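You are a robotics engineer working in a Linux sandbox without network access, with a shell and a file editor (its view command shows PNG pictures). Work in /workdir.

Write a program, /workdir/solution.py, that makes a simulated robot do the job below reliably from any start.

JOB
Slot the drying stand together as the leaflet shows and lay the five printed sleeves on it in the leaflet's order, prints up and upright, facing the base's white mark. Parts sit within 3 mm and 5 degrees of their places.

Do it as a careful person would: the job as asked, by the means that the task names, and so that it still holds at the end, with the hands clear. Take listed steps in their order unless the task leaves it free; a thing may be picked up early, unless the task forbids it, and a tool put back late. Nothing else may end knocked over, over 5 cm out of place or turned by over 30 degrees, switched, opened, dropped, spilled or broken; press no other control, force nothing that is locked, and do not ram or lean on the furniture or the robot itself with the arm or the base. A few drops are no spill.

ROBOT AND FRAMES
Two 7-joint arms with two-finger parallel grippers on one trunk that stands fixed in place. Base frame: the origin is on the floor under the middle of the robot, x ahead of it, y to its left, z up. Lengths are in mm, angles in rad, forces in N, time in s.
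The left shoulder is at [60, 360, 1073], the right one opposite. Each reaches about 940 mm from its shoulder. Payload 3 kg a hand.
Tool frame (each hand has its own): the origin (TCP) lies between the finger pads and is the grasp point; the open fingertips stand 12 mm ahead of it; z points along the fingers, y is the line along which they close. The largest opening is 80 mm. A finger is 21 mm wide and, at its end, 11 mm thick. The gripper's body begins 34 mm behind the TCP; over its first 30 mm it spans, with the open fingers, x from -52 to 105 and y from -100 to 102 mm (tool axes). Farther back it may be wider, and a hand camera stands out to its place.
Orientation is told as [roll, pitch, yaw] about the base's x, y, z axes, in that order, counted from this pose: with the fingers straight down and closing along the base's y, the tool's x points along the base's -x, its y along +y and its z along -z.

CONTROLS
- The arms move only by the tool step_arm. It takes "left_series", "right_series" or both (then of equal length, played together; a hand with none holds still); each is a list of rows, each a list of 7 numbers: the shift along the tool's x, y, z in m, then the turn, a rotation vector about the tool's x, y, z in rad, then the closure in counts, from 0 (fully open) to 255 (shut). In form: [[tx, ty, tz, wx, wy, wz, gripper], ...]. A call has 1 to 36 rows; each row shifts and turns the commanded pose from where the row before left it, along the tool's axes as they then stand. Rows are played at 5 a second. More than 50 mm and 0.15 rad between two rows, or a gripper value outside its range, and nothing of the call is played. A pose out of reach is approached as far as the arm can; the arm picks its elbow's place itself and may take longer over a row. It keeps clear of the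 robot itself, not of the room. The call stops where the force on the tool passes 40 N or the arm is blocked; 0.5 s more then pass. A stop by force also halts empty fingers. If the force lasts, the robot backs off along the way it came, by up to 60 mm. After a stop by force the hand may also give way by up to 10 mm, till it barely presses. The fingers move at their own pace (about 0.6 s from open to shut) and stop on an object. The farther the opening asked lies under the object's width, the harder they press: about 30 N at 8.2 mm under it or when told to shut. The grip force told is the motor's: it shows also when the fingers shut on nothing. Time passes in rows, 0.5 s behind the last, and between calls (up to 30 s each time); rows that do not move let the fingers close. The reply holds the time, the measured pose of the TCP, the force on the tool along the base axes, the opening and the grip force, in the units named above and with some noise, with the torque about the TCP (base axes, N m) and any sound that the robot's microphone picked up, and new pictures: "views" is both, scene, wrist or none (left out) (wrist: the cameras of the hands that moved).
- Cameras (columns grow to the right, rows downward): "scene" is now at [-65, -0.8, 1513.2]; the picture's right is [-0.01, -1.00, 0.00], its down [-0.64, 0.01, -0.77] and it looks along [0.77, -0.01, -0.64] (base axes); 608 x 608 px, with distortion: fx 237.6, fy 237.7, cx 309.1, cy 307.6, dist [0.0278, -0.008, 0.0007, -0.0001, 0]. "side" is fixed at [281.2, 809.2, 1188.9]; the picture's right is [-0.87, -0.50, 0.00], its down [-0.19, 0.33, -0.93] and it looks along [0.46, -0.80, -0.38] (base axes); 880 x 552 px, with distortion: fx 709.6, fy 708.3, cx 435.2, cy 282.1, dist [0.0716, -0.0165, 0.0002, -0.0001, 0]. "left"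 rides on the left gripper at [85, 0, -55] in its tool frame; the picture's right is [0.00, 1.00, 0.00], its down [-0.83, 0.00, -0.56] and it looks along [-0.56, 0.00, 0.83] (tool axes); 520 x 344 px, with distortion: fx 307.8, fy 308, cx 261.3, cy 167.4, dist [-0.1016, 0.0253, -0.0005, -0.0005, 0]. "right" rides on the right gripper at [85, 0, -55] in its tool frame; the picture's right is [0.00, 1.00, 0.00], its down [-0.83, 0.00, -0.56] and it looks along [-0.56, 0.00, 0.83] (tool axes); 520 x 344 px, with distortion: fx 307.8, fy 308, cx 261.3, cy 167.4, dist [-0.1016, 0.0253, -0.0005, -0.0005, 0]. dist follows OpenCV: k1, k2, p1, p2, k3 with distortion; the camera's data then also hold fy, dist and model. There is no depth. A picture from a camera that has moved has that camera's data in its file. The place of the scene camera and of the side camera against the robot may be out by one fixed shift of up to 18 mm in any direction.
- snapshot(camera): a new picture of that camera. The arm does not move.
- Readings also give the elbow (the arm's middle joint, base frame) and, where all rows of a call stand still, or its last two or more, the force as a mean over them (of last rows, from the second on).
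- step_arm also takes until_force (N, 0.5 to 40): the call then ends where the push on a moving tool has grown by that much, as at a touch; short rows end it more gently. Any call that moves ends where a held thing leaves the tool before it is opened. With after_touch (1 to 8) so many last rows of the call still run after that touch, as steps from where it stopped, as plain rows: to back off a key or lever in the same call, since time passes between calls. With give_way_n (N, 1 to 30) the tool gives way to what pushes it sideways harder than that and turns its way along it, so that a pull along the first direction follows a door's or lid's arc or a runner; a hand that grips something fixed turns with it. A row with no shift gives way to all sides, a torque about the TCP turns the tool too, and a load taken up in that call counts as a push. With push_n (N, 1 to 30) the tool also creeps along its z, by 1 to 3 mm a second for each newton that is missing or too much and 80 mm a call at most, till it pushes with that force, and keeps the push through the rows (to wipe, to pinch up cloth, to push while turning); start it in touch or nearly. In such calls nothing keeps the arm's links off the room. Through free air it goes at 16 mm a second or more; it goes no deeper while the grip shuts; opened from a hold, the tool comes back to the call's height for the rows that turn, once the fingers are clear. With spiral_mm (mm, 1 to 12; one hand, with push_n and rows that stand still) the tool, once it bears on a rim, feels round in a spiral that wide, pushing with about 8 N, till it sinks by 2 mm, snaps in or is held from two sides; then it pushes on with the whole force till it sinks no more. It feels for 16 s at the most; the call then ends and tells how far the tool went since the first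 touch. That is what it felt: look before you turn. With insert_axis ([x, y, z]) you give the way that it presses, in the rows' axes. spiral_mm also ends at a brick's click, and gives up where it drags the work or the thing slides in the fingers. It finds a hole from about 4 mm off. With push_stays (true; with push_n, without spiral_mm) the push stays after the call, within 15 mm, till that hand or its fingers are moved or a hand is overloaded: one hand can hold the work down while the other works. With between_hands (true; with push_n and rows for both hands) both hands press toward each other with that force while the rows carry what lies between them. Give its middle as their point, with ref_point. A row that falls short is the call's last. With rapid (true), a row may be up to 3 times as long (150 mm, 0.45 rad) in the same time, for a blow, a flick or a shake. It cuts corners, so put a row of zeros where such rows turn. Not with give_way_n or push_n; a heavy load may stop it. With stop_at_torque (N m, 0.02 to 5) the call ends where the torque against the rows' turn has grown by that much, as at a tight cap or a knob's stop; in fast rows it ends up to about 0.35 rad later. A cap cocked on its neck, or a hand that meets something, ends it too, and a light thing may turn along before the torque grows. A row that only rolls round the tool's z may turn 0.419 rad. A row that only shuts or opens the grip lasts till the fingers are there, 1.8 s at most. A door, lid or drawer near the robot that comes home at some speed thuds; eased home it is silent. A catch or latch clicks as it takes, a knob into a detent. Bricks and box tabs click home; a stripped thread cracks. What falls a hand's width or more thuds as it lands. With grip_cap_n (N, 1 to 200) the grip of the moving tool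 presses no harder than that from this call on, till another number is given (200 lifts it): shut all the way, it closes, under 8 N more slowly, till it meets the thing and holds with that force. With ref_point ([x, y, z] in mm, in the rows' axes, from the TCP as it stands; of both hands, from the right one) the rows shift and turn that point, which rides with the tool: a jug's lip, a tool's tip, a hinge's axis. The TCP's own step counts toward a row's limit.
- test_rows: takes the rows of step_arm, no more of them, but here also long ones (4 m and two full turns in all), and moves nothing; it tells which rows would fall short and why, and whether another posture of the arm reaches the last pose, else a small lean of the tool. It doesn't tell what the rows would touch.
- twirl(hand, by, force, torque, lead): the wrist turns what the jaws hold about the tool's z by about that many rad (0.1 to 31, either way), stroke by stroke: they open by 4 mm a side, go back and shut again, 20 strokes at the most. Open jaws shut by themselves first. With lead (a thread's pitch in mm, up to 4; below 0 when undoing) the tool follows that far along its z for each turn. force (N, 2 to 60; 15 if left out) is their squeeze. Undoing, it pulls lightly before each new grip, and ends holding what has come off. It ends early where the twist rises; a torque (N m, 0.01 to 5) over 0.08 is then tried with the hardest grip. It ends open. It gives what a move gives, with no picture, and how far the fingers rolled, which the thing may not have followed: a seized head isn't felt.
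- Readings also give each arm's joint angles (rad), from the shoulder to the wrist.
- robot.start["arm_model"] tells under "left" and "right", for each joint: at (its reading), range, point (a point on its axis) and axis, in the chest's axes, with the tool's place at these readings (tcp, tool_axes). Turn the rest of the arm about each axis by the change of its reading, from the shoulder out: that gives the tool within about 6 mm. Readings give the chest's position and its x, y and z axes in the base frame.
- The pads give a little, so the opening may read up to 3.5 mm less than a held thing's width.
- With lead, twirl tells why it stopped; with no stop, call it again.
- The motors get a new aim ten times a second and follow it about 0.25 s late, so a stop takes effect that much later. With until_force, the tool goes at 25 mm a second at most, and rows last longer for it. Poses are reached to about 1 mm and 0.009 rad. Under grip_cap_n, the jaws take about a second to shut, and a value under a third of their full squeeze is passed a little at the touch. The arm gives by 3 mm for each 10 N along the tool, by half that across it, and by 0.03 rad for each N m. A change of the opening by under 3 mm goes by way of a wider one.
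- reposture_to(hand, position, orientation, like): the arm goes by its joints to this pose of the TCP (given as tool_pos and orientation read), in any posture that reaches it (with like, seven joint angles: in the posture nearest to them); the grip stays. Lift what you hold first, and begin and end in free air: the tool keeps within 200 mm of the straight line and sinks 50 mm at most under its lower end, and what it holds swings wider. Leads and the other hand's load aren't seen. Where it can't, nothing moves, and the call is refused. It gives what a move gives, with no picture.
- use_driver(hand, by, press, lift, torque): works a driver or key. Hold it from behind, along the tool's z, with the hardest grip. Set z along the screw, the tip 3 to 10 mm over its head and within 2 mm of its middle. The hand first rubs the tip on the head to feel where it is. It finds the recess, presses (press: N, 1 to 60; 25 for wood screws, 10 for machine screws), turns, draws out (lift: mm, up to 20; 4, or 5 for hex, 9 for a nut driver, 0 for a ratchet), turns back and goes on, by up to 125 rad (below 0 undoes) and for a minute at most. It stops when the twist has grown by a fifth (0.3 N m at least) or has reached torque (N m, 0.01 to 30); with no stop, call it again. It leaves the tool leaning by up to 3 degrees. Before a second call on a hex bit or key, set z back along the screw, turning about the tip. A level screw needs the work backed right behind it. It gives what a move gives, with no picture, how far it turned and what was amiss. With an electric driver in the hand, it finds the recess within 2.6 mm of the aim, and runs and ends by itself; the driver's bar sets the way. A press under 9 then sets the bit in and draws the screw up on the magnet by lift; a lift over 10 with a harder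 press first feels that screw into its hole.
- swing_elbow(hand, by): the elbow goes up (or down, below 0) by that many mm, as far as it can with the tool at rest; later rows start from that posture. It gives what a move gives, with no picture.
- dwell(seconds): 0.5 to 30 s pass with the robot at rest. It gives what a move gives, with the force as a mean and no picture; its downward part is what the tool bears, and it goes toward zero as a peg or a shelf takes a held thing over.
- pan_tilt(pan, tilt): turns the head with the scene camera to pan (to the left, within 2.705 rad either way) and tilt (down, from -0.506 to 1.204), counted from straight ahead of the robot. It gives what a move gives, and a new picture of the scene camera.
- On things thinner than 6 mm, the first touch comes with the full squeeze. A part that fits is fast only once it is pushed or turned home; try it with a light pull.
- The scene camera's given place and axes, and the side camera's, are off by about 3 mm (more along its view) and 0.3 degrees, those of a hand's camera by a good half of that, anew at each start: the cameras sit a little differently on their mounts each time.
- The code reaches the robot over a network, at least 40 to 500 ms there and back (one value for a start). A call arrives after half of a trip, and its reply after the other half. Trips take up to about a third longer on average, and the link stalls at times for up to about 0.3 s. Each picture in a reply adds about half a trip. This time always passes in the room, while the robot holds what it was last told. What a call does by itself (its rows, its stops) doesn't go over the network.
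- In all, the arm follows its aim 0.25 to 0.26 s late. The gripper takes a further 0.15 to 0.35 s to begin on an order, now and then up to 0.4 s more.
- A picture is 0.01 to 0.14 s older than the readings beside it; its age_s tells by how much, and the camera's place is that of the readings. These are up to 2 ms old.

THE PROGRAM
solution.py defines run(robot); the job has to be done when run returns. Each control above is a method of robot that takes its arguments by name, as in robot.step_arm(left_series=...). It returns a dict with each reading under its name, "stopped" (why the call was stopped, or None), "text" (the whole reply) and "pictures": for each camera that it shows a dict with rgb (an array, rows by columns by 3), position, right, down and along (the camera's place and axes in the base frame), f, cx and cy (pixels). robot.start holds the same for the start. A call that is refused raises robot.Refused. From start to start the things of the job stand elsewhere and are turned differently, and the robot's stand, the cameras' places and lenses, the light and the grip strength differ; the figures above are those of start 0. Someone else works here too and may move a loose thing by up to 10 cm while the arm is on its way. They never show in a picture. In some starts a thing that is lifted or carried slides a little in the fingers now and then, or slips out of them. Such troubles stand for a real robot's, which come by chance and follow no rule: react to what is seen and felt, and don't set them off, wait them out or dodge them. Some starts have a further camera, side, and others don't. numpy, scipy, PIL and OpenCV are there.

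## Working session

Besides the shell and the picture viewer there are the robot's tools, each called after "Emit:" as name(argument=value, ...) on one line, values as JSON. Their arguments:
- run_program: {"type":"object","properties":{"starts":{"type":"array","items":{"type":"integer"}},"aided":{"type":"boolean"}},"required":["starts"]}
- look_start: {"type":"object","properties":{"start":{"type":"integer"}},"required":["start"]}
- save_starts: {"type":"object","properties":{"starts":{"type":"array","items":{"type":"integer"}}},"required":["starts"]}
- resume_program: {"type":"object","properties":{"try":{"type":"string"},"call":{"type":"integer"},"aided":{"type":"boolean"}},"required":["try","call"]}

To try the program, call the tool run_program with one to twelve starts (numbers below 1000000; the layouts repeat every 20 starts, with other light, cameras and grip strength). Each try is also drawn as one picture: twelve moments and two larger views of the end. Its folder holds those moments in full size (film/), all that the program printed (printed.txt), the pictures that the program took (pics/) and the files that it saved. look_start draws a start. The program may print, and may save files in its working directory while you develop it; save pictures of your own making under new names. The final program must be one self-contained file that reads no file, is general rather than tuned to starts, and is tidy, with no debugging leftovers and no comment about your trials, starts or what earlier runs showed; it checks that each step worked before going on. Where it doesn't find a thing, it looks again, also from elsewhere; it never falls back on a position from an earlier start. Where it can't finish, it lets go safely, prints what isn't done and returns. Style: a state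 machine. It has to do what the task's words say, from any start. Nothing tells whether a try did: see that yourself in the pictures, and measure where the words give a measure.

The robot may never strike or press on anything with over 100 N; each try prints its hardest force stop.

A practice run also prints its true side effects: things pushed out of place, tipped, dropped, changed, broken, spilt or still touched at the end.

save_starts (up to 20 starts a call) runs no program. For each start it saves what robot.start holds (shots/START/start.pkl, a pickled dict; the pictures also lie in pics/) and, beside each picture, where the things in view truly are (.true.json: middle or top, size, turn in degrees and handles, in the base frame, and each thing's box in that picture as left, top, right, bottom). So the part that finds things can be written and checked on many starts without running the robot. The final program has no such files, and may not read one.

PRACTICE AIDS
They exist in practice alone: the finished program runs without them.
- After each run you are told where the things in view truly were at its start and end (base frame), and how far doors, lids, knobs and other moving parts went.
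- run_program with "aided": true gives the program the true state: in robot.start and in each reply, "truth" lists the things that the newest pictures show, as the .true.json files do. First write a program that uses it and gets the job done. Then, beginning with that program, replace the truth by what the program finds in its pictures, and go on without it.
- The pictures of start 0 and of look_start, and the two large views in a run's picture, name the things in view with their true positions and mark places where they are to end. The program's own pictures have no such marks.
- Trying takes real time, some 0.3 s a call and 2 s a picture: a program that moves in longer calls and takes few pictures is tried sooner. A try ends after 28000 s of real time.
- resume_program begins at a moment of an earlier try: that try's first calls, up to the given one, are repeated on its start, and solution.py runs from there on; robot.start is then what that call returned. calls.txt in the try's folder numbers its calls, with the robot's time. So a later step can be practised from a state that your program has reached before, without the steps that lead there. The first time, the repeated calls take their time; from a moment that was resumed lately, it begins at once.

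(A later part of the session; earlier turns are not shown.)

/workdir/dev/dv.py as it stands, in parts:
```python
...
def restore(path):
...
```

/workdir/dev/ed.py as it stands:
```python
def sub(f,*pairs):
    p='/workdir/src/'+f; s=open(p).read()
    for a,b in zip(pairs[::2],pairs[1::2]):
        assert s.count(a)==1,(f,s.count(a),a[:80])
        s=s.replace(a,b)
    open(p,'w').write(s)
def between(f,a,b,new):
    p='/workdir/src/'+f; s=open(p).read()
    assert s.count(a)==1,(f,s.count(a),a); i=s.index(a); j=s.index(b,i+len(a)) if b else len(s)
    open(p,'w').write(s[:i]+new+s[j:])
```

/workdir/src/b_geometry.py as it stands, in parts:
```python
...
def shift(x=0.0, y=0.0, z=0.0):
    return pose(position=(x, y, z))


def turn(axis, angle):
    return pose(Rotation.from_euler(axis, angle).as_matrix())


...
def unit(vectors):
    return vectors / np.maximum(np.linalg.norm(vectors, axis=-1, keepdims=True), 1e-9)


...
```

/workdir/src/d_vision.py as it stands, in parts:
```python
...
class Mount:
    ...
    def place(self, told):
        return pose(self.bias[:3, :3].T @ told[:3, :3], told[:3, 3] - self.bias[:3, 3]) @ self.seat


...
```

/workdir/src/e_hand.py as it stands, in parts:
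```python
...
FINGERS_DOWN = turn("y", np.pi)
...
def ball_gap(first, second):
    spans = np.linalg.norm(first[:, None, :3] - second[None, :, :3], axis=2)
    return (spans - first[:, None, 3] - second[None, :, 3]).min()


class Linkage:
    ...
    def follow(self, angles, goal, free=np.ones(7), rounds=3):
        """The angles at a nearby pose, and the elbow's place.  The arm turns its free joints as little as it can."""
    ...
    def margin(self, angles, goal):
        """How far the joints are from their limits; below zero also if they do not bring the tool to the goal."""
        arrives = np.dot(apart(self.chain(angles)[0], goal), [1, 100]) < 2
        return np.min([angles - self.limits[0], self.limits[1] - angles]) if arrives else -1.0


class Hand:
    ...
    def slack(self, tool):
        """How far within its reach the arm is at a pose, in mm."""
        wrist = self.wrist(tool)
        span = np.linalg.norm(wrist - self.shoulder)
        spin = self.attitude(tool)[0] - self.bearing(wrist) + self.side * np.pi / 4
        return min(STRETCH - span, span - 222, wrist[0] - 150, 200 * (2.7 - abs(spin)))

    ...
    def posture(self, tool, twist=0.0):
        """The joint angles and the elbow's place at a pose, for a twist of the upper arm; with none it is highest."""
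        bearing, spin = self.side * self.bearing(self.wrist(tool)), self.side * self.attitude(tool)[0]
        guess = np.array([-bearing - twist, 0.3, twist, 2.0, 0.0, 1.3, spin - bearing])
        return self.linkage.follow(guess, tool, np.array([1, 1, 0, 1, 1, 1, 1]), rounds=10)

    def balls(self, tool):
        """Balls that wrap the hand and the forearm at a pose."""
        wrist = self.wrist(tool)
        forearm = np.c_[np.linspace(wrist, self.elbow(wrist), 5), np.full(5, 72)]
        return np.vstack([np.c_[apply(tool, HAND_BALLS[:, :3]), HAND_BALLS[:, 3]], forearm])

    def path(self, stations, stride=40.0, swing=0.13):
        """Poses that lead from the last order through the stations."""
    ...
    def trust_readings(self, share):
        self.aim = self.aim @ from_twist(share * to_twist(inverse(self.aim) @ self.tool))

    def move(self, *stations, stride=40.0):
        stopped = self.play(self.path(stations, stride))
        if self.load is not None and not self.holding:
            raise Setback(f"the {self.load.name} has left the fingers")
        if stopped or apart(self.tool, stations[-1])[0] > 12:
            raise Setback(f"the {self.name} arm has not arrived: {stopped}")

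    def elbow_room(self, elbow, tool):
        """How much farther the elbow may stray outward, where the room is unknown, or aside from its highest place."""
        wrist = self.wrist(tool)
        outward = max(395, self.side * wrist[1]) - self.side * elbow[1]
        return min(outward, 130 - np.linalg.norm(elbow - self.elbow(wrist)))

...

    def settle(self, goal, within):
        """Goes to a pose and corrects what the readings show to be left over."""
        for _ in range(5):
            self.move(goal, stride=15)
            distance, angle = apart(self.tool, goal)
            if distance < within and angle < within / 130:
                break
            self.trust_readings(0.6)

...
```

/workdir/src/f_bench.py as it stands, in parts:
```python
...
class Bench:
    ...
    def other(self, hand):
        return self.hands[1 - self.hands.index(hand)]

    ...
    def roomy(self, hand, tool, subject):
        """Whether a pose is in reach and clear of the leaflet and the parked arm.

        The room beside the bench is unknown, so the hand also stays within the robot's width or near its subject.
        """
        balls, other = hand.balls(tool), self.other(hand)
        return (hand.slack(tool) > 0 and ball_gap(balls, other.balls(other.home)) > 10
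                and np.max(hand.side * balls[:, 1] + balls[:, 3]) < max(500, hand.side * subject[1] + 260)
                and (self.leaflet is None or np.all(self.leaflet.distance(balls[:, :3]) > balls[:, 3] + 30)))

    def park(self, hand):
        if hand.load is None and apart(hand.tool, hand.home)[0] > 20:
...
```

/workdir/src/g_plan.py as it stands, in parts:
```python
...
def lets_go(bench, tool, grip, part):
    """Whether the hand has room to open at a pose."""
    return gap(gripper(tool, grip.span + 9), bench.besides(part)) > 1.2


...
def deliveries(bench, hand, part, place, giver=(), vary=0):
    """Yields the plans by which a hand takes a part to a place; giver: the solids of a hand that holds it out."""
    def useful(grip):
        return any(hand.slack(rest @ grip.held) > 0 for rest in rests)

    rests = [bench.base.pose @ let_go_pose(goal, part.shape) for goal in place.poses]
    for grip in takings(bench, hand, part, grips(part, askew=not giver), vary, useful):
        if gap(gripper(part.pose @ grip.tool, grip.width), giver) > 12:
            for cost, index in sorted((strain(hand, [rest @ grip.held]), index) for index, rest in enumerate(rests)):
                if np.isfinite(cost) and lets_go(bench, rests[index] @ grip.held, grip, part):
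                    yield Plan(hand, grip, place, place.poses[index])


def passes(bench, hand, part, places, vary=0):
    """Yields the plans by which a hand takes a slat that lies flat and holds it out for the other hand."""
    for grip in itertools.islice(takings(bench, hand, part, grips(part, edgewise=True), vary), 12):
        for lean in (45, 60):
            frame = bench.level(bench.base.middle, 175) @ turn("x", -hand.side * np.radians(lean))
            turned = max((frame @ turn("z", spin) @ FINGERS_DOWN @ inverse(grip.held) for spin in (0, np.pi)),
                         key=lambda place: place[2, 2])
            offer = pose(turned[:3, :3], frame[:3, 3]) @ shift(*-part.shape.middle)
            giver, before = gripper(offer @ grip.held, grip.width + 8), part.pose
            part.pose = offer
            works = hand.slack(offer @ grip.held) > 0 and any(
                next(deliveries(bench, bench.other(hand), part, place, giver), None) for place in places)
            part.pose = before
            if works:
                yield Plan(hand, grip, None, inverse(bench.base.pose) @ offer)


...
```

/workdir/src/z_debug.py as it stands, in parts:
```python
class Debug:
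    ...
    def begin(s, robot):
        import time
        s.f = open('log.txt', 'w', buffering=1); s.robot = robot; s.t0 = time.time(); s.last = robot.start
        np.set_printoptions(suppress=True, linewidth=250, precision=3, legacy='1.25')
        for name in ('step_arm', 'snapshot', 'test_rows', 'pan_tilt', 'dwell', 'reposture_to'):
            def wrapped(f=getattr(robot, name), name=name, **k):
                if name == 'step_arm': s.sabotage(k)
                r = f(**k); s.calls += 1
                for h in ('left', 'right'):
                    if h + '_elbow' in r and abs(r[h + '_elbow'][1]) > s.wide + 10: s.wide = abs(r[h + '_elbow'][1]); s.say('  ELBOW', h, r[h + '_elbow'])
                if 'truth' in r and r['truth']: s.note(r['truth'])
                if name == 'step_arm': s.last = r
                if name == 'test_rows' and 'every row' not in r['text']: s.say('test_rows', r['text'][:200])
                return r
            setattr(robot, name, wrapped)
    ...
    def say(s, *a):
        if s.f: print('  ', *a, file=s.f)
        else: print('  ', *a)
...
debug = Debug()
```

```bash
cd /workdir && python3 - <<'E'
import sys; sys.path.insert(0,'dev')
from ed import *
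between('e_hand.py','    def elbow_room(self','    def settle(self','''    def elbow_room(self, tool, angles, elbow):
        """How much farther the elbow may stray: outward, where the room is unknown, or aside from its highest place."""
        wrist = self.wrist(tool)
        if abs(angles[2]) > 1.5 or self.linkage.margin(angles, tool) < 0.05:
            return -1000.0
        outward = max(395, self.side * wrist[1]) - self.side * elbow[1]
        return min(outward, 130 - np.linalg.norm(elbow - self.elbow(wrist)))

    def better_posture(self, tool, angles, elbow):
        """Joint angles that are worth changing to at a pose, or None."""
        room = self.elbow_room(tool, angles, elbow)
        if room >= 0:
            return None
        postures = [self.posture(tool, twist) for twist in (0, -0.15, 0.15, -0.3, 0.3)]
        best = max(postures, key=lambda posture: min(self.elbow_room(tool, *posture), 40))
        return best[0] if self.elbow_room(tool, *best) > room + 25 else None

    def fly(self, stations):
        """A long move through free air.  The elbow drifts as the hand turns, and is put back before it strays."""
        poses, angles, leg = self.path(stations, 40.0, 0.12), self.angles, []
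        for last, tool in zip(poses, poses[1:]):
            angles, elbow = self.linkage.follow(angles, tool)
            leg.append(tool)
            strays = abs(unit(tool[:3, 3] - last[:3, 3])[2]) < 0.95 and self.better_posture(tool, angles, elbow) is not None
            if strays or len(leg) == 15 or tool is poses[-1]:
                self.move(*leg, stride=45)
                if strays:
                    self.right_elbow()
                angles, leg = self.angles, []

    def right_elbow(self):
        """Takes a better posture where the hand is, if there is one."""
        elbow = np.array(self.readings[self.name + "_elbow"])
        with contextlib.suppress(self.robot.Refused):
            if self.elbow(self.wrist(self.tool))[2] - elbow[2] > 50:
                self.readings.update(self.robot.swing_elbow(hand=self.name, by=300))
                debug.say("  swung", elbow, self.readings[self.name + "_elbow"], self.angles, self.readings["text"][:100])  # dbg
            angles = self.better_posture(self.tool, *self.linkage.follow(self.angles, self.tool))
            if angles is not None:
                self.readings.update(self.robot.reposture_to(
                    hand=self.name, position=self.readings[self.name + "_tool_pos"],
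                    orientation=self.readings[self.name + "_orientation"], like=angles.tolist()))
                debug.say("  swing", elbow, self.readings[self.name + "_elbow"], self.angles, (angles - self.angles).round(2), self.readings["t"])  # dbg
        self.trust_readings(1.0)

''')
sub('e_hand.py','''    def balls(self, tool):''','''    def reaches(self, tool):
        """Whether the arm can take a pose with its elbow up."""
        return self.slack(tool) > 0 and self.linkage.margin(self.posture(tool)[0], tool) > 0.08

    def balls(self, tool):''')
sub('f_bench.py','''        return (hand.slack(tool) > 0 and ball_gap(balls, other.balls(other.home)) > 10
''','''        return (ball_gap(balls, other.balls(other.home)) > 10
''','''balls[:, 3] + 30)))
''','''balls[:, 3] + 30))
                and hand.reaches(tool))
''')
sub('g_plan.py','works = hand.slack(offer @ grip.held) > 0 and any(','works = hand.reaches(offer @ grip.held) and any(',
'if np.isfinite(cost) and lets_go(bench, rests[index] @ grip.held, grip, part):','''tool = rests[index] @ grip.held
                if np.isfinite(cost) and hand.reaches(tool) and lets_go(bench, tool, grip, part):''')
sub('z_debug.py',"'dwell', 'reposture_to')","'dwell', 'reposture_to', 'swing_elbow')")
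E
cat > /tmp/t2.py <<'E'
import sys,time; sys.path.insert(0,'/workdir/dev')
from dv import *
b,views,part,D=restore('/workdir/runs/019_start42/d0153_align.pkl')
rng=np.random.default_rng(0)
for h in b.hands:
  for leanmax in (0.01,0.4,0.9):
    bad=[];n=0
    for i in range(600):
        T=shift(rng.uniform(250,850),rng.uniform(-600,600),rng.uniform(750,1100))@turn('z',rng.uniform(-4,4))@turn('x',rng.uniform(0,leanmax))@turn('z',rng.uniform(-4,4))@FINGERS_DOWN
        if h.slack(T)>0:
            n+=1
            a,e=h.posture(T); m=h.linkage.margin(a,T)
            if m<=0.08: bad.append((round(h.slack(T)),round(m,2),int(np.argmin(np.minimum(a-h.linkage.limits[0],h.linkage.limits[1]-a)))+1))
    print(h.name,leanmax,n,len(bad),bad[:14])
E
python3 /tmp/t2.py
```

```text
left 0.01 304 8 [(2, np.float64(0.04), 4), (6, np.float64(0.05), 4), (5, np.float64(0.05), 4), (64, -1.0, 4), (2, np.float64(0.03), 4), (2, np.float64(0.04), 4), (2, np.float64(0.04), 4), (2, np.float64(0.03), 4)]
left 0.4 305 7 [(7, np.float64(0.05), 4), (50, np.float64(-0.23), 7), (25, np.float64(-1.59), 7), (24, np.float64(0.04), 7), (33, np.float64(-1.54), 7), (12, np.float64(0.07), 4), (31, np.float64(0.01), 7)]
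left 0.9 310 16 [(0, -1.0, 5), (88, np.float64(-0.66), 7), (53, np.float64(0.06), 7), (83, np.float64(-0.77), 7), (178, np.float64(-0.35), 7), (76, np.float64(-0.13), 6), (65, np.float64(-0.55), 6), (88, np.float64(-0.0), 6), (105, np.float64(-1.53), 7), (152, np.float64(-0.04), 6), (4, np.float64(-0.12), 7), (119, np.float64(-1.05), 7), (100, np.float64(-0.08), 7), (25, np.float64(-0.72), 7)]
right 0.01 326 7 [(4, np.float64(0.04), 4), (6, np.float64(0.05), 4), (6, np.float64(0.05), 4), (10, np.float64(0.06), 4), (2, np.float64(0.03), 4), (2, np.float64(0.04), 4), (16, np.float64(0.08), 4)]
right 0.4 314 12 [(1, np.float64(-0.34), 7), (28, np.float64(0.01), 7), (12, np.float64(0.02), 7), (32, np.float64(0.02), 7), (106, np.float64(-0.01), 7), (16, np.float64(0.06), 7), (25, np.float64(-0.05), 7), (48, np.float64(0.04), 7), (30, np.float64(0.06), 6), (4, np.float64(0.04), 4), (57, np.float64(0.06), 7), (41, np.float64(-0.41), 7)]
right 0.9 296 13 [(104, np.float64(-0.36), 7), (17, np.float64(-0.2), 7), (29, np.float64(-0.27), 7), (130, np.float64(-0.1), 7), (32, np.float64(-0.48), 7), (40, np.float64(-0.8), 7), (0, np.float64(0.06), 4), (81, np.float64(-0.39), 6), (32, np.float64(-0.24), 7), (23, np.float64(-0.16), 7), (73, np.float64(-0.42), 6), (112, np.float64(-0.06), 7), (8, np.float64(0.07), 4)]
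```

```bash
cd /workdir && sed -n 541,720p runs/019_start41/log.txt | grep -v "best_fit\|swing\|^left_\|^right_" | sed 's/ wall=[0-9]*//; s/stopped in row.*/STOP/' | cut -c1-175 | grep -v "n=1 to\|n=[0-9][0-9] to.*open 79\|open 80" | head -100
```

```text
RECOVER guard call=282 t=721.1
     #283 left n=3 to [453.5 -19.  903.3] err [-0.   0.3  0. ] [-0.23  0.    0.  ] F[-0.2, -0.1, -0.1] open 6.0 g0.1    
     #284 left n=4 to [453.6 -19.3 938.3] err [-0.5  0.8  0.2] [-0.23  0.    0.  ] F[0.1, -0.8, 0.0] open 6.0 g0.1    
     #285 right n=3 to [ 320.1 -380.3 1079.9] err [-0.1  0.3  0. ] [-0.11  0.11  0.23] F[0.4, 0.2, -0.5] open 79.3 g0.0    
CHOOSE guard call=285 t=726.1
FIND guard call=285 t=726.1
   stand (454.9,38.8,767.1|-91.3,0.0) 0.86
   sought guard (461.7,190.1,744.0|-0.9,63.4) 0.91
   truth sought side guard [462.0, 215.0, 756.0] -1.0 64 mine [462.2 215.1 756.5] (461.7,190.1,744.0|-0.9,63.4)
CHOOSE guard call=293 t=742.6
PLAN guard call=293 t=742.6
SHOVE guard call=294 t=742.6
   shove left guard [-78.    1.3   0. ] (619.2,228.5,771.2|134.1,180.0) False
     #295 left n=11 to [619.2 228.5 806.2] err [-0.7 -0.3 -0.6] [ 0.16 -0.    0.17] F[-0.1, 0.6, 1.1] open 0.1 g28.8    
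     #297 left n=9 to [619.2 228.5 771.2] err [0.3 0.2 5.2] [ 0.04  0.2  -0.35] F[0.6, -0.1, 0.5] open 0.1 g28.9 {'until_force': 3} STOP
     NEW 299 side guard [450.0, 214.0, 756.0] -1.0 64
     #299 left n=16 to [541.5 230.  777.9] err [60.4 -1.4  1.3] [-0.04  0.12  0.12] F[0.6, -0.9, 0.8] open 0.1 g29.5 {'until_force': 4} STOP
     #301 left n=4 to [605.9 228.5 814.2] err [-0.   1.1 -1.2] [ 0.12 -0.21 -0.11] F[-0.8, -0.3, -0.2] open 0.1 g29.2    
FIND guard call=301 t=785.1
   stand (455.4,38.8,767.1|-91.3,0.0) 0.82
   sought guard (449.1,189.1,744.3|178.7,64.6) 0.83
   truth sought side guard [450.0, 214.0, 756.0] -1.0 64 mine [449.7 214.4 756.3] (449.1,189.1,744.3|178.7,64.6)
CHOOSE guard call=309 t=806.3
PLAN guard call=309 t=806.3
SHOVE guard call=310 t=806.3
   shove left guard [-58.    1.4  -0. ] (606.8,226.7,770.8|133.7,180.0) False
     #311 left n=22 to [606.8 226.7 805.8] err [-0.4 -0.7 -0.2] [-0.   -0.16 -0.07] F[0.9, 0.7, -0.6] open 0.1 g29.3    
     #313 left n=9 to [606.8 226.7 770.8] err [ 0.3 -0.5  8.7] [-0.08 -0.08 -0.07] F[0.6, 0.8, 0.1] open 0.1 g29.2 {'until_force': 3} STOP
     NEW 315 side guard [410.0, 216.0, 756.0] -1.0 66
     #315 left n=12 to [549.1 227.6 781. ] err [0.7 0.5 0.3] [ 0.08 -0.08  0.  ] F[0.9, -0.9, 2.0] open 0.1 g29.0 {'until_force': 4}   
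     #317 left n=4 to [553.8 228.  816.3] err [-1.3 -0.3 -0.5] [ 0.   -0.01  0.  ] F[0.1, 0.1, 0.3] open 0.1 g29.5    
FIND guard call=317 t=853.1
     #324 left n=8 to [ 370.8  294.1 1013.3] err [ 0.3 -0.  -1.3] [ 0.07 -0.1   0.23] F[-0.4, -0.9, -0.4] open 79.9 g0.1    
   stand (455.4,38.7,767.1|-91.3,0.0) 0.81
   sought guard (409.4,190.2,744.3|178.7,64.2) 0.92
   truth sought side guard [410.0, 215.0, 756.0] -1.0 64 mine [410.  215.4 756.4] (409.4,190.2,744.3|178.7,64.2)
CHOOSE guard call=325 t=873.8
PLAN guard call=325 t=873.8
   plan guard right pass grip [115.   9.  28.] [[0.99, -0.12, -0.02], [-0.12, -0.98, -0.14]] 66 slack [87, 68]
PICK guard call=327 t=902.6
     #328 right n=3 to [ 313.5 -265.  1049.3] err [-0.5 -0.9 -0.7] [-0.44  0.08 -0.  ] F[0.6, 0.2, -0.1] open 65.5 g0.1    
     #330 right n=15 to [287.2 196.1 821.2] err [ 0.  -0.1  0.5] [-0.01 -0.13 -0.07] F[1.1, 0.8, 0.5] open 65.5 g0.1    
   refit guard [-0.35 -0.18 -0.15|0.02 0.08 -0.12] 0.9
     #332 right n=4 to [294.2 211.7 771.2] err [-2.2  1.7  1.7] [-0.76 -0.52 -0.81] F[-4.6, 1.5, 5.2] open 65.5 g0.1    
     #337 right n=3 to [295.2 214.  764. ] err [-2.  -0.5  8.8] [-1.19 -0.89 -1.27] F[-3.1, 0.9, 1.7] open 65.5 g0.1 {'until_force': 5} STOP
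   SETBACK the fingers have met something beside the guard
RECOVER guard call=337 t=919.5
     #338 left n=3 to [ 320.3  380.5 1079.5] err [-0.5  0.   1.1] [ 0.11 -0.   -0.17] F[0.0, 0.4, -0.4] open 79.9 g0.1    
     #339 right n=3 to [293.2 213.5 772.8] err [-0.1 -0.1  0.5] [ 0.04 -0.23 -0.05] F[-1.3, -0.2, 0.3] open 71.8 g0.1    
     #340 right n=4 to [287.9 203.8 806. ] err [ 2.  -2.  -1.4] [0.74 0.81 0.83] F[-0.2, 0.6, -0.2] open 71.8 g0.0    
CHOOSE guard call=340 t=924.9
PLAN guard call=340 t=924.9
   plan guard right pass grip [115.   9.  28.] [[-0.99, 0.12, 0.02], [-0.12, -0.98, -0.14]] 66 slack [87, 68]
PICK guard call=341 t=924.9
     #342 right n=36 to [287.3 196.  927.1] err [ 1.2 -1.2  0.6] [ 0.46 -0.13  0.67] F[-0.8, -1.1, -0.4] open 65.4 g0.1    
     #344 right n=3 to [287.3 196.  820.7] err [-1.2 -0.2  0.2] [-0.06 -0.16  0.15] F[0.6, 0.1, 0.4] open 65.4 g0.0    
   refit guard [0.22 1.39 0.10|-0.13 -0.07 -0.58] 0.86
     #346 right n=4 to [293.8 211.8 771.5] err [-1.5  1.3  4.3] [-1.17 -0.8  -1.15] F[-7.2, 1.3, 7.1] open 65.4 g0.0    
     #351 right n=3 to [294.9 214.1 764.3] err [-2.5  2.3  2.7] [-0.66 -0.95 -0.62] F[-2.6, 0.6, 0.3] open 65.4 g0.2 {'until_force': 5} STOP
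   SETBACK the fingers have met something beside the guard
RECOVER guard call=351 t=949.0
     #352 left n=3 to [ 320.3  380.5 1079.5] err [-0.3 -0.1  1. ] [ 0.11 -0.   -0.17] F[0.8, -0.7, 0.5] open 79.9 g0.0    
     #353 right n=3 to [292.4 216.4 767. ] err [ 0.7 -0.9 -0.1] [0.19 0.27 0.02] F[-3.1, 0.3, 0.8] open 71.4 g0.1    
     #354 right n=4 to [286.8 206.3 800. ] err [ 1.7 -2.3  0.2] [0.44 0.6  0.4 ] F[0.5, -0.2, 0.0] open 71.4 g0.1    
CHOOSE guard call=354 t=954.1
PLAN guard call=354 t=954.1
   plan guard right pass grip [115.   9.  28.] [[0.99, -0.12, -0.02], [-0.12, -0.98, -0.14]] 66 slack [86, 68]
PICK guard call=355 t=954.1
     #357 right n=39 to [286.5 196.  820.9] err [ 1.2  0.1 -1.9] [0.27 0.19 0.33] F[-0.1, -1.2, 0.6] open 65.6 g0.1    
   refit guard [-0.15 -1.73 0.08|0.02 0.07 0.55] 0.89
     #359 right n=4 to [294.1 212.  770.9] err [-1.1 -0.2  0.5] [-0.19 -0.53 -0.32] F[-3.5, 0.8, 2.9] open 65.6 g0.0    
     #362 right n=3 to [295.1 214.3 763.7] err [-1.4  0.2  2.3] [-0.4  -0.23 -0.24] F[-4.6, 2.6, 2.3] open 65.6 g0.0 {'until_force': 5} STOP
   SETBACK the fingers have met something beside the guard
RECOVER guard call=362 t=972.5
     #363 left n=3 to [ 320.3  380.5 1079.5] err [-0.4  0.   1. ] [ 0.11 -0.   -0.17] F[0.1, 0.6, -0.1] open 79.9 g0.0    
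     #364 right n=3 to [293.7 214.5 766. ] err [0.2 0.3 0.5] [-0.31 -0.38 -0.72] F[-0.9, 3.0, 2.5] open 71.2 g0.1    
     #365 right n=4 to [288.9 204.2 799.1] err [ 3.  -2.5 -1.3] [0.73 0.76 0.88] F[-0.5, 0.0, -0.3] open 71.4 g0.0    
CHOOSE guard call=365 t=978.9
PLAN guard call=365 t=978.9
     #366 right n=10 to [301.7 -15.8 984.4] err [ 4.3 -3.  -1.3] [0.6  0.51 0.56] F[-1.0, 0.7, -0.3] open 71.4 g0.0    
     #368 right n=3 to [ 307.2 -125.  1013.1] err [-0.8 -0.5 -1.2] [ 0.24 -0.04  0.21] F[-0.9, -0.2, -0.3] open 71.4 g0.0    
     #370 right n=2 to [ 310.8 -197.9 1032.2] err [-0.4 -0.1 -0.1] [ 0.47 -0.14  0.09] F[-0.2, -0.4, 0.0] open 71.4 g0.1    
     #372 right n=5 to [ 320. -380. 1080.] err [0.1 0.1 0.7] [0.29 0.23 0.11] F[1.0, -0.1, -0.2] open 71.4 g0.0    
SHOVE guard call=373 t=996.5
   shove left guard [ 0.7 30.  -0. ] (410.2,215.7,773.5|133.7,180.0) True
     #374 left n=10 to [410.2 215.7 808.5] err [-0.3  0.5  1.7] [ 0.32 -0.01 -0.2 ] F[-0.8, 0.8, 0.5] open 0.0 g32.1    
     #376 left n=13 to [410.2 215.7 761.5] err [-0.4 -0.3 18. ] [-0.37 -0.03 -0.15] F[0.0, 0.6, -0.3] open 0.0 g31.8 {'until_force': 3} STOP
     NEW 377 side guard [411.0, 238.0, 763.0] -1.0 90
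     #377 left n=6 to [410.5 245.4 779.5] err [ 0.4 -1.   0.6] [-0.04 -0.12  0.  ] F[0.7, -1.1, 2.4] open 0.0 g32.0 {'push_n': 4, 'insert_axis': [0.004999979166692828, 0.00399
     #378 left n=4 to [410.9 244.4 815.1] err [-0.2  0.3 -2. ] [ 0.08  0.08 -0.  ] F[0.0, 0.1, -0.3] open 0.0 g31.8    
FIND guard call=378 t=1006.9
   stand (458.4,37.2,767.1|-91.3,0.0) 0.85
   sought guard (409.9,209.7,764.0|178.7,90.3) 0.87
   truth sought side guard [411.0, 238.0, 763.0] -1.0 90 mine [410.5 237.7 763.8] (409.9,209.7,764.0|178.7,90.3)
CHOOSE guard call=386 t=1027.9
PLAN guard call=386 t=1027.9
   plan guard left pass grip [-80.    4.5  28. ] [[-0.99, -0.12, -0.0], [0.12, -0.99, -0.0]] 65 slack [117, 56]
```

```bash
cd /workdir && ls runs/019_start41 | grep "d03.*jpg"; ls runs/019_start43 | grep "d0[01].*jpg"
```

```text
d0309_seek.jpg
d0325_seek.jpg
d0331_pick.jpg
d0345_pick.jpg
d0358_pick.jpg
d0386_seek.jpg
d0389_pick.jpg
d0005_survey.jpg
d0034_page.jpg
d0036_page.jpg
d0038_page.jpg
d0040_page.jpg
d0043_page.jpg
d0051_inspect.jpg
d0057_inspect.jpg
d0060_pick.jpg
d0073_align.jpg
d0083_check.jpg
d0087_pick.jpg
d0105_seek.jpg
d0108_pick.jpg
d0128_seek.jpg
d0132_pick.jpg
d0145_offer.jpg
d0150_pick.jpg
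d0163_offer.jpg
d0170_pick.jpg
d0184_offer.jpg
d0189_pick.jpg
```

View /workdir/runs/019_start41/d0325_seek.jpg

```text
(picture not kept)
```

```bash
cd /workdir && sed -n 189,345p runs/019_start43/log.txt | grep -v "best_fit\|swing\|^left_\|^right_" | sed 's/ wall=[0-9]*//; s/stopped in row.*/STOP/' | cut -c1-175 | grep -v "n=1 to\|n=[0-9][0-9] to.*open 79\|open 80" | sed -n 8,75p
```

```text
     #125 left n=6 to [487.6  94.1 972.5] err [-0.8  1.6 -1.5] [ 0.1  -0.17  0.09] F[0.2, 1.2, -0.3] open 79.9 g0.0    
     #127 left n=5 to [527.  160.4 993.8] err [ 0.9 -2.7  1. ] [ 0.02  0.01 -0.51] F[0.5, 0.1, 0.0] open 79.9 g0.1    
   stand (598.5,-50.3,767.4|-90.9,0.0) 0.86
   sought bearer (589.8,-46.5,771.4|87.9,90.2) 0.89
   truth sought cross bearer [566.0, -45.0, 771.0] -92.0 90 mine [566.  -45.6 771.3] (589.8,-46.5,771.4|87.9,90.2)
CHOOSE bearer call=128 t=275.8
PLAN bearer call=128 t=275.8
   plan bearer right pass grip [ 48.  -11.5  23.8] [[-1.0, 0.0, -0.0], [0.0, 1.0, -0.0]] 56 slack [166, 187]
PICK bearer call=130 t=306.3
     #131 right n=16 to [567.5   2.5 842.7] err [-5.  -1.4 -3.7] [0.   0.36 0.29] F[0.1, -0.4, 0.4] open 56.0 g0.1    
   refit bearer [0.81 0.21 0.38|0.31 0.02 -0.26] 0.86
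     #133 right n=4 to [567.4   3.1 791.9] err [2.2 1.3 1.9] [-0.27  0.06 -0.2 ] F[0.7, 0.7, 0.6] open 56.0 g0.0    
     #138 right n=4 to [567.4   3.1 782.9] err [-0.5 -0.3  0.3] [ 0.24  0.04 -0.2 ] F[-0.7, -0.7, 0.6] open 56.0 g0.0 {'until_force': 5}   
     #139 right n=3 to [567.4   3.1 782.9] err [-0.7 -0.1  0.5] [ 0.2  -0.2  -0.06] F[-0.1, -0.4, -0.3] open 46.8 g23.9    
     NEW 140 cross bearer [567.0, -47.0, 795.0] -92.0 90
     #140 right n=4 to [567.4   3.1 807.9] err [ 0.8 -2.1 -1.5] [ 0.2  -0.2  -0.06] F[-0.2, -0.6, -0.4] open 46.8 g24.0    
CARRY bearer call=140 t=320.4
     NEW 141 cross bearer [596.0, -51.0, 940.0] 179.0 44
     #141 right n=22 to [646.3 -58.9 950.9] err [-1.7 -1.6 -0.5] [0.09 0.   0.  ] F[0.1, -0.3, -0.9] open 46.8 g24.2    
ALIGN bearer call=143 t=329.4
   held bearer moved [-0.11 1.31 0.03|0.24 -0.05 -1.66] 0.81 [[0.82, 283.36], [0.95, 68.3]]
   truth held cross bearer [596.0, -51.0, 940.0] 179.0 45 mine [596.6 -50.8 941. ] (596.7,-67.5,924.2|-1.1,44.8)
PLAN bearer call=145 t=331.0
   plan bearer left  grip [-30.    0.   40.5] [[-1.0, 0.0, -0.0], [0.0, 0.0, -1.0]] 15 slack [225, 132]
PICK bearer call=147 t=340.4
     #148 left n=11 to [ 566.3   60.2 1051.6] err [-0.2 -0.1 -4.2] [ 0.49  0.51 -0.29] F[0.5, -0.5, 0.8] open 14.9 g0.0    
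     #149 left n=2 to [566.5   3.9 994.8] err [0.1 0.4 0.6] [ 0.07 -0.4   0.05] F[0.8, -1.1, -0.2] open 14.9 g0.1    
   refit bearer [-0.28 0.62 -0.12|-0.24 -0.01 -0.03] 0.78
     #151 left n=3 to [566.3 -21.7 967.8] err [-0.5  0.6  1.7] [-0.49 -0.31  0.45] F[-1.9, 1.6, 3.0] open 14.9 g0.1    
     #155 left n=8 to [566.3 -37.9 951.6] err [-0.5 15.6 15.2] [0.43 0.02 0.19] F[-1.4, 0.6, 1.3] open 14.9 g0.1 {'until_force': 5} STOP
   SETBACK the fingers have met something beside the bearer
RECOVER bearer call=155 t=350.2
     #156 left n=3 to [565.8 -22.3 966.8] err [-0.4  0.9 -0.3] [ 0.01  0.52 -0.52] F[-2.2, -0.4, 0.5] open 20.9 g0.1    
     #157 left n=4 to [565.6   2.3 991.7] err [ 0.8  0.  -0.8] [-0.1  0.8 -0.4] F[-0.2, 0.0, -0.5] open 20.9 g0.1    
     #158 left n=12 to [ 320.  380. 1080.] err [1.8 0.2 2.2] [-0.23  0.29 -0.29] F[-0.1, 0.4, -0.8] open 20.9 g0.1    
CARRY bearer call=158 t=356.2
ALIGN bearer call=161 t=360.1
   held bearer moved [-0.28 0.27 -0.10|0.40 -0.26 -0.25] 0.87 [[0.88, 289.34], [0.95, 67.3]]
   truth held cross bearer [597.0, -52.0, 938.0] 178.0 45 mine [597.  -52.3 938.8] (596.9,-69.0,921.9|-1.4,44.7)
PLAN bearer call=163 t=361.7
   plan bearer left  grip [-30.    0.   40.5] [[1.0, -0.0, -0.0], [-0.0, 0.0, -1.0]] 15 slack [162, 97]
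PICK bearer call=165 t=369.9
     ELBOW left [38.3, 410.4, 1394.6]
     #166 left n=23 to [ 491.7  155.9 1058.5] err [0.7 1.5 2.2] [ 0.1  -0.2  -0.02] F[-0.7, 0.3, 0.2] open 15.3 g0.0    
     #168 left n=10 to [ 567.5   58.6 1049.6] err [-0.5 -0.2  0.7] [ 0.03 -0.04 -0.28] F[-0.6, -0.3, -0.7] open 15.3 g0.0    
     #169 left n=3 to [567.2   2.4 992.7] err [-1.   0.4  2.6] [-0.03  0.08 -0.17] F[-0.8, -0.2, -0.3] open 15.3 g0.1    
   refit bearer [-0.54 0.34 0.30|-0.17 0.08 0.06] 0.83
     #171 left n=3 to [566.7 -23.  966.3] err [ 1.2 -0.9 -0.9] [-0.04 -0.25  0.25] F[-1.5, 1.1, 1.6] open 15.3 g0.1    
     #176 left n=8 to [566.6 -39.2 950. ] err [-0.2 13.8 13.8] [-0.09  0.1   0.19] F[-0.5, 0.3, 0.1] open 15.3 g0.1 {'until_force': 5} STOP
   SETBACK the fingers have met something beside the bearer
RECOVER bearer call=176 t=387.6
     #177 left n=3 to [566.4 -25.4 963.8] err [ 0. -0.  0.] [-0.  0. -0.] F[0.2, 1.0, 0.1] open 21.5 g0.1    
     #178 left n=4 to [566.5  -0.7 988.6] err [-0.   0.5 -1.5] [-0. -0. -0.] F[0.0, -0.3, 0.1] open 21.5 g0.1    
     #179 left n=33 to [ 320.  380. 1080.] err [-0.9  0.3  0.7] [ 0.29 -0.   -0.17] F[-0.7, 0.4, 0.3] open 21.5 g0.0    
CARRY bearer call=179 t=398.0
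     NEW 180 cross bearer [597.0, -55.0, 936.0] 178.0 45
ALIGN bearer call=182 t=402.6
   held bearer moved [0.37 0.31 0.09|-0.59 0.06 0.09] 0.8 [[0.8, 179.88], [0.94, 67.3]]
   truth held cross bearer [597.0, -55.0, 936.0] 178.0 45 mine [597.6 -54.6 935.8] (597.2,-71.5,919.1|-1.9,45.3)
PLAN bearer call=184 t=404.2
   plan bearer left  grip [-30.    0.   40.5] [[-1.0, 0.0, -0.0], [0.0, 0.0, -1.0]] 15 slack [220, 132]
PICK bearer call=186 t=414.9
     #187 left n=11 to [ 570.6   57.7 1046. ] err [-0.3 -4.8  1.8] [ 0.32  0.65 -0.22] F[0.2, -0.4, 0.1] open 14.8 g0.0    
     #188 left n=2 to [569.1   0.9 989.7] err [ 1.  -0.3 -1.8] [-0.23 -0.25  0.18] F[0.3, 0.2, 0.7] open 14.8 g0.0    
   refit bearer [-0.12 -0.09 -0.06|0.02 -0.01 -0.12] 0.72
     #190 left n=3 to [568.2 -25.5 963.6] err [-1.9 -0.   1.4] [-0.25 -0.22 -0.15] F[-1.6, 0.6, -0.1] open 14.8 g0.1    
     #195 left n=8 to [567.8 -41.8 947.4] err [ 0.5 15.7 15.3] [-0.19 -0.05  0.37] F[-1.6, 1.0, 1.0] open 14.8 g0.0 {'until_force': 5} STOP
   SETBACK the fingers have met something beside the bearer
```

View /workdir/runs/019_start43/d0145_offer.jpg

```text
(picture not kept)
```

```bash
cd /workdir && sed -n 319,350p runs/019_start43/log.txt | grep "plan\|held\|SETB" | cut -c1-200; grep -h -A12 "plan.*pass" runs/019_start4[134]/log.txt | grep "plan" | head -3; grep -h "plan .*[0-9]" runs/019_start4[134]/log.txt | grep -A1 pass | cut -c1-130
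```

```text
   SETBACK the fingers have met something beside the bearer
   held bearer moved [-0.29 0.06 0.10|0.78 -0.10 -0.23] 0.83 [[0.84, 179.01], [0.96, 65.3]]
   truth held cross bearer [599.0, -59.0, 932.0] 177.0 45 mine [599.1 -58.9 932.2] (598.1,-75.6,915.2|-2.7,44.6)
   plan bearer left  grip [-45.    0.   37.5] [[-1.0, 0.0, -0.0], [0.0, 0.0, -1.0]] 15 slack [225, 140]
   plan rail left pass grip [22.   9.  27.5] [[-1.0, -0.0, -0.0], [0.0, -0.99, -0.14]] 65 slack [133, 143]
   plan rail left pass grip [-126.     4.5   22.2] [[-1.0, -0.0, -0.0], [0.0, -1.0, -0.0]] 54 slack [12, 14]
   plan guard right pass grip [115.   9.  28.] [[0.99, -0.12, -0.02], [-0.12, -0.98, -0.14]] 66 slack [87, 68]
   plan rail left pass grip [22.   9.  27.5] [[-1.0, -0.0, -0.0], [0.0, -0.99, -0.14]] 65 slack [133, 143]
   plan rail right  grip [-82.3   0.   45. ] [[-1.0, 0.0, -0.0], [0.0, 0.0, -1.0]] 15 slack [109, 176]
--
   plan rail left pass grip [-126.     4.5   22.2] [[-1.0, -0.0, -0.0], [0.0, -1.0, -0.0]] 54 slack [12, 14]
   plan rail right  grip [17.7  0.  45. ] [[1.0, -0.0, -0.0], [-0.0, 0.0, -1.0]] 15 slack [175, 208]
--
   plan guard right pass grip [115.   9.  28.] [[0.99, -0.12, -0.02], [-0.12, -0.98, -0.14]] 66 slack [87, 68]
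   plan guard right pass grip [115.   9.  28.] [[-0.99, 0.12, 0.02], [-0.12, -0.98, -0.14]] 66 slack [87, 68]
   plan guard right pass grip [115.   9.  28.] [[0.99, -0.12, -0.02], [-0.12, -0.98, -0.14]] 66 slack [86, 68]
   plan guard left pass grip [-80.    4.5  28. ] [[-0.99, -0.12, -0.0], [0.12, -0.99, -0.0]] 65 slack [117, 56]
   plan guard right  grip [30.  0. 46.] [[1.0, -0.0, -0.0], [-0.0, 0.0, -1.0]] 15 slack [186, 146]
--
   plan guard left pass grip [115.   -4.5  28. ] [[1.0, 0.0, -0.0], [-0.0, 1.0, -0.0]] 65 slack [78, 29]
   plan guard right  grip [ 0.  0. 46.] [[0.99, -0.0, 0.12], [0.12, 0.0, -0.99]] 15 slack [178, 189]
--
   plan bearer right pass grip [ 48.  -11.5  23.8] [[-1.0, 0.0, -0.0], [0.0, 1.0, -0.0]] 56 slack [166, 187]
   plan bearer left  grip [-30.    0.   40.5] [[-1.0, 0.0, -0.0], [0.0, 0.0, -1.0]] 15 slack [225, 132]
--
   plan guard right pass grip [115.   -4.5  28. ] [[1.0, 0.0, -0.0], [-0.0, 1.0, -0.0]] 65 slack [116, 120]
   plan guard left  grip [ 0.  0. 46.] [[-0.99, 0.0, 0.12], [-0.12, 0.0, -0.99]] 15 slack [178, 48]
--
   plan bearer left pass grip [115.    4.5  29.5] [[1.0, -0.0, 0.0], [-0.0, -1.0, -0.0]] 45 slack [158, 61]
   plan bearer right  grip [-75.    0.   40.5] [[-0.88, 0.0, -0.47], [0.47, 0.0, -0.88]] 15 slack [209, 9]
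```

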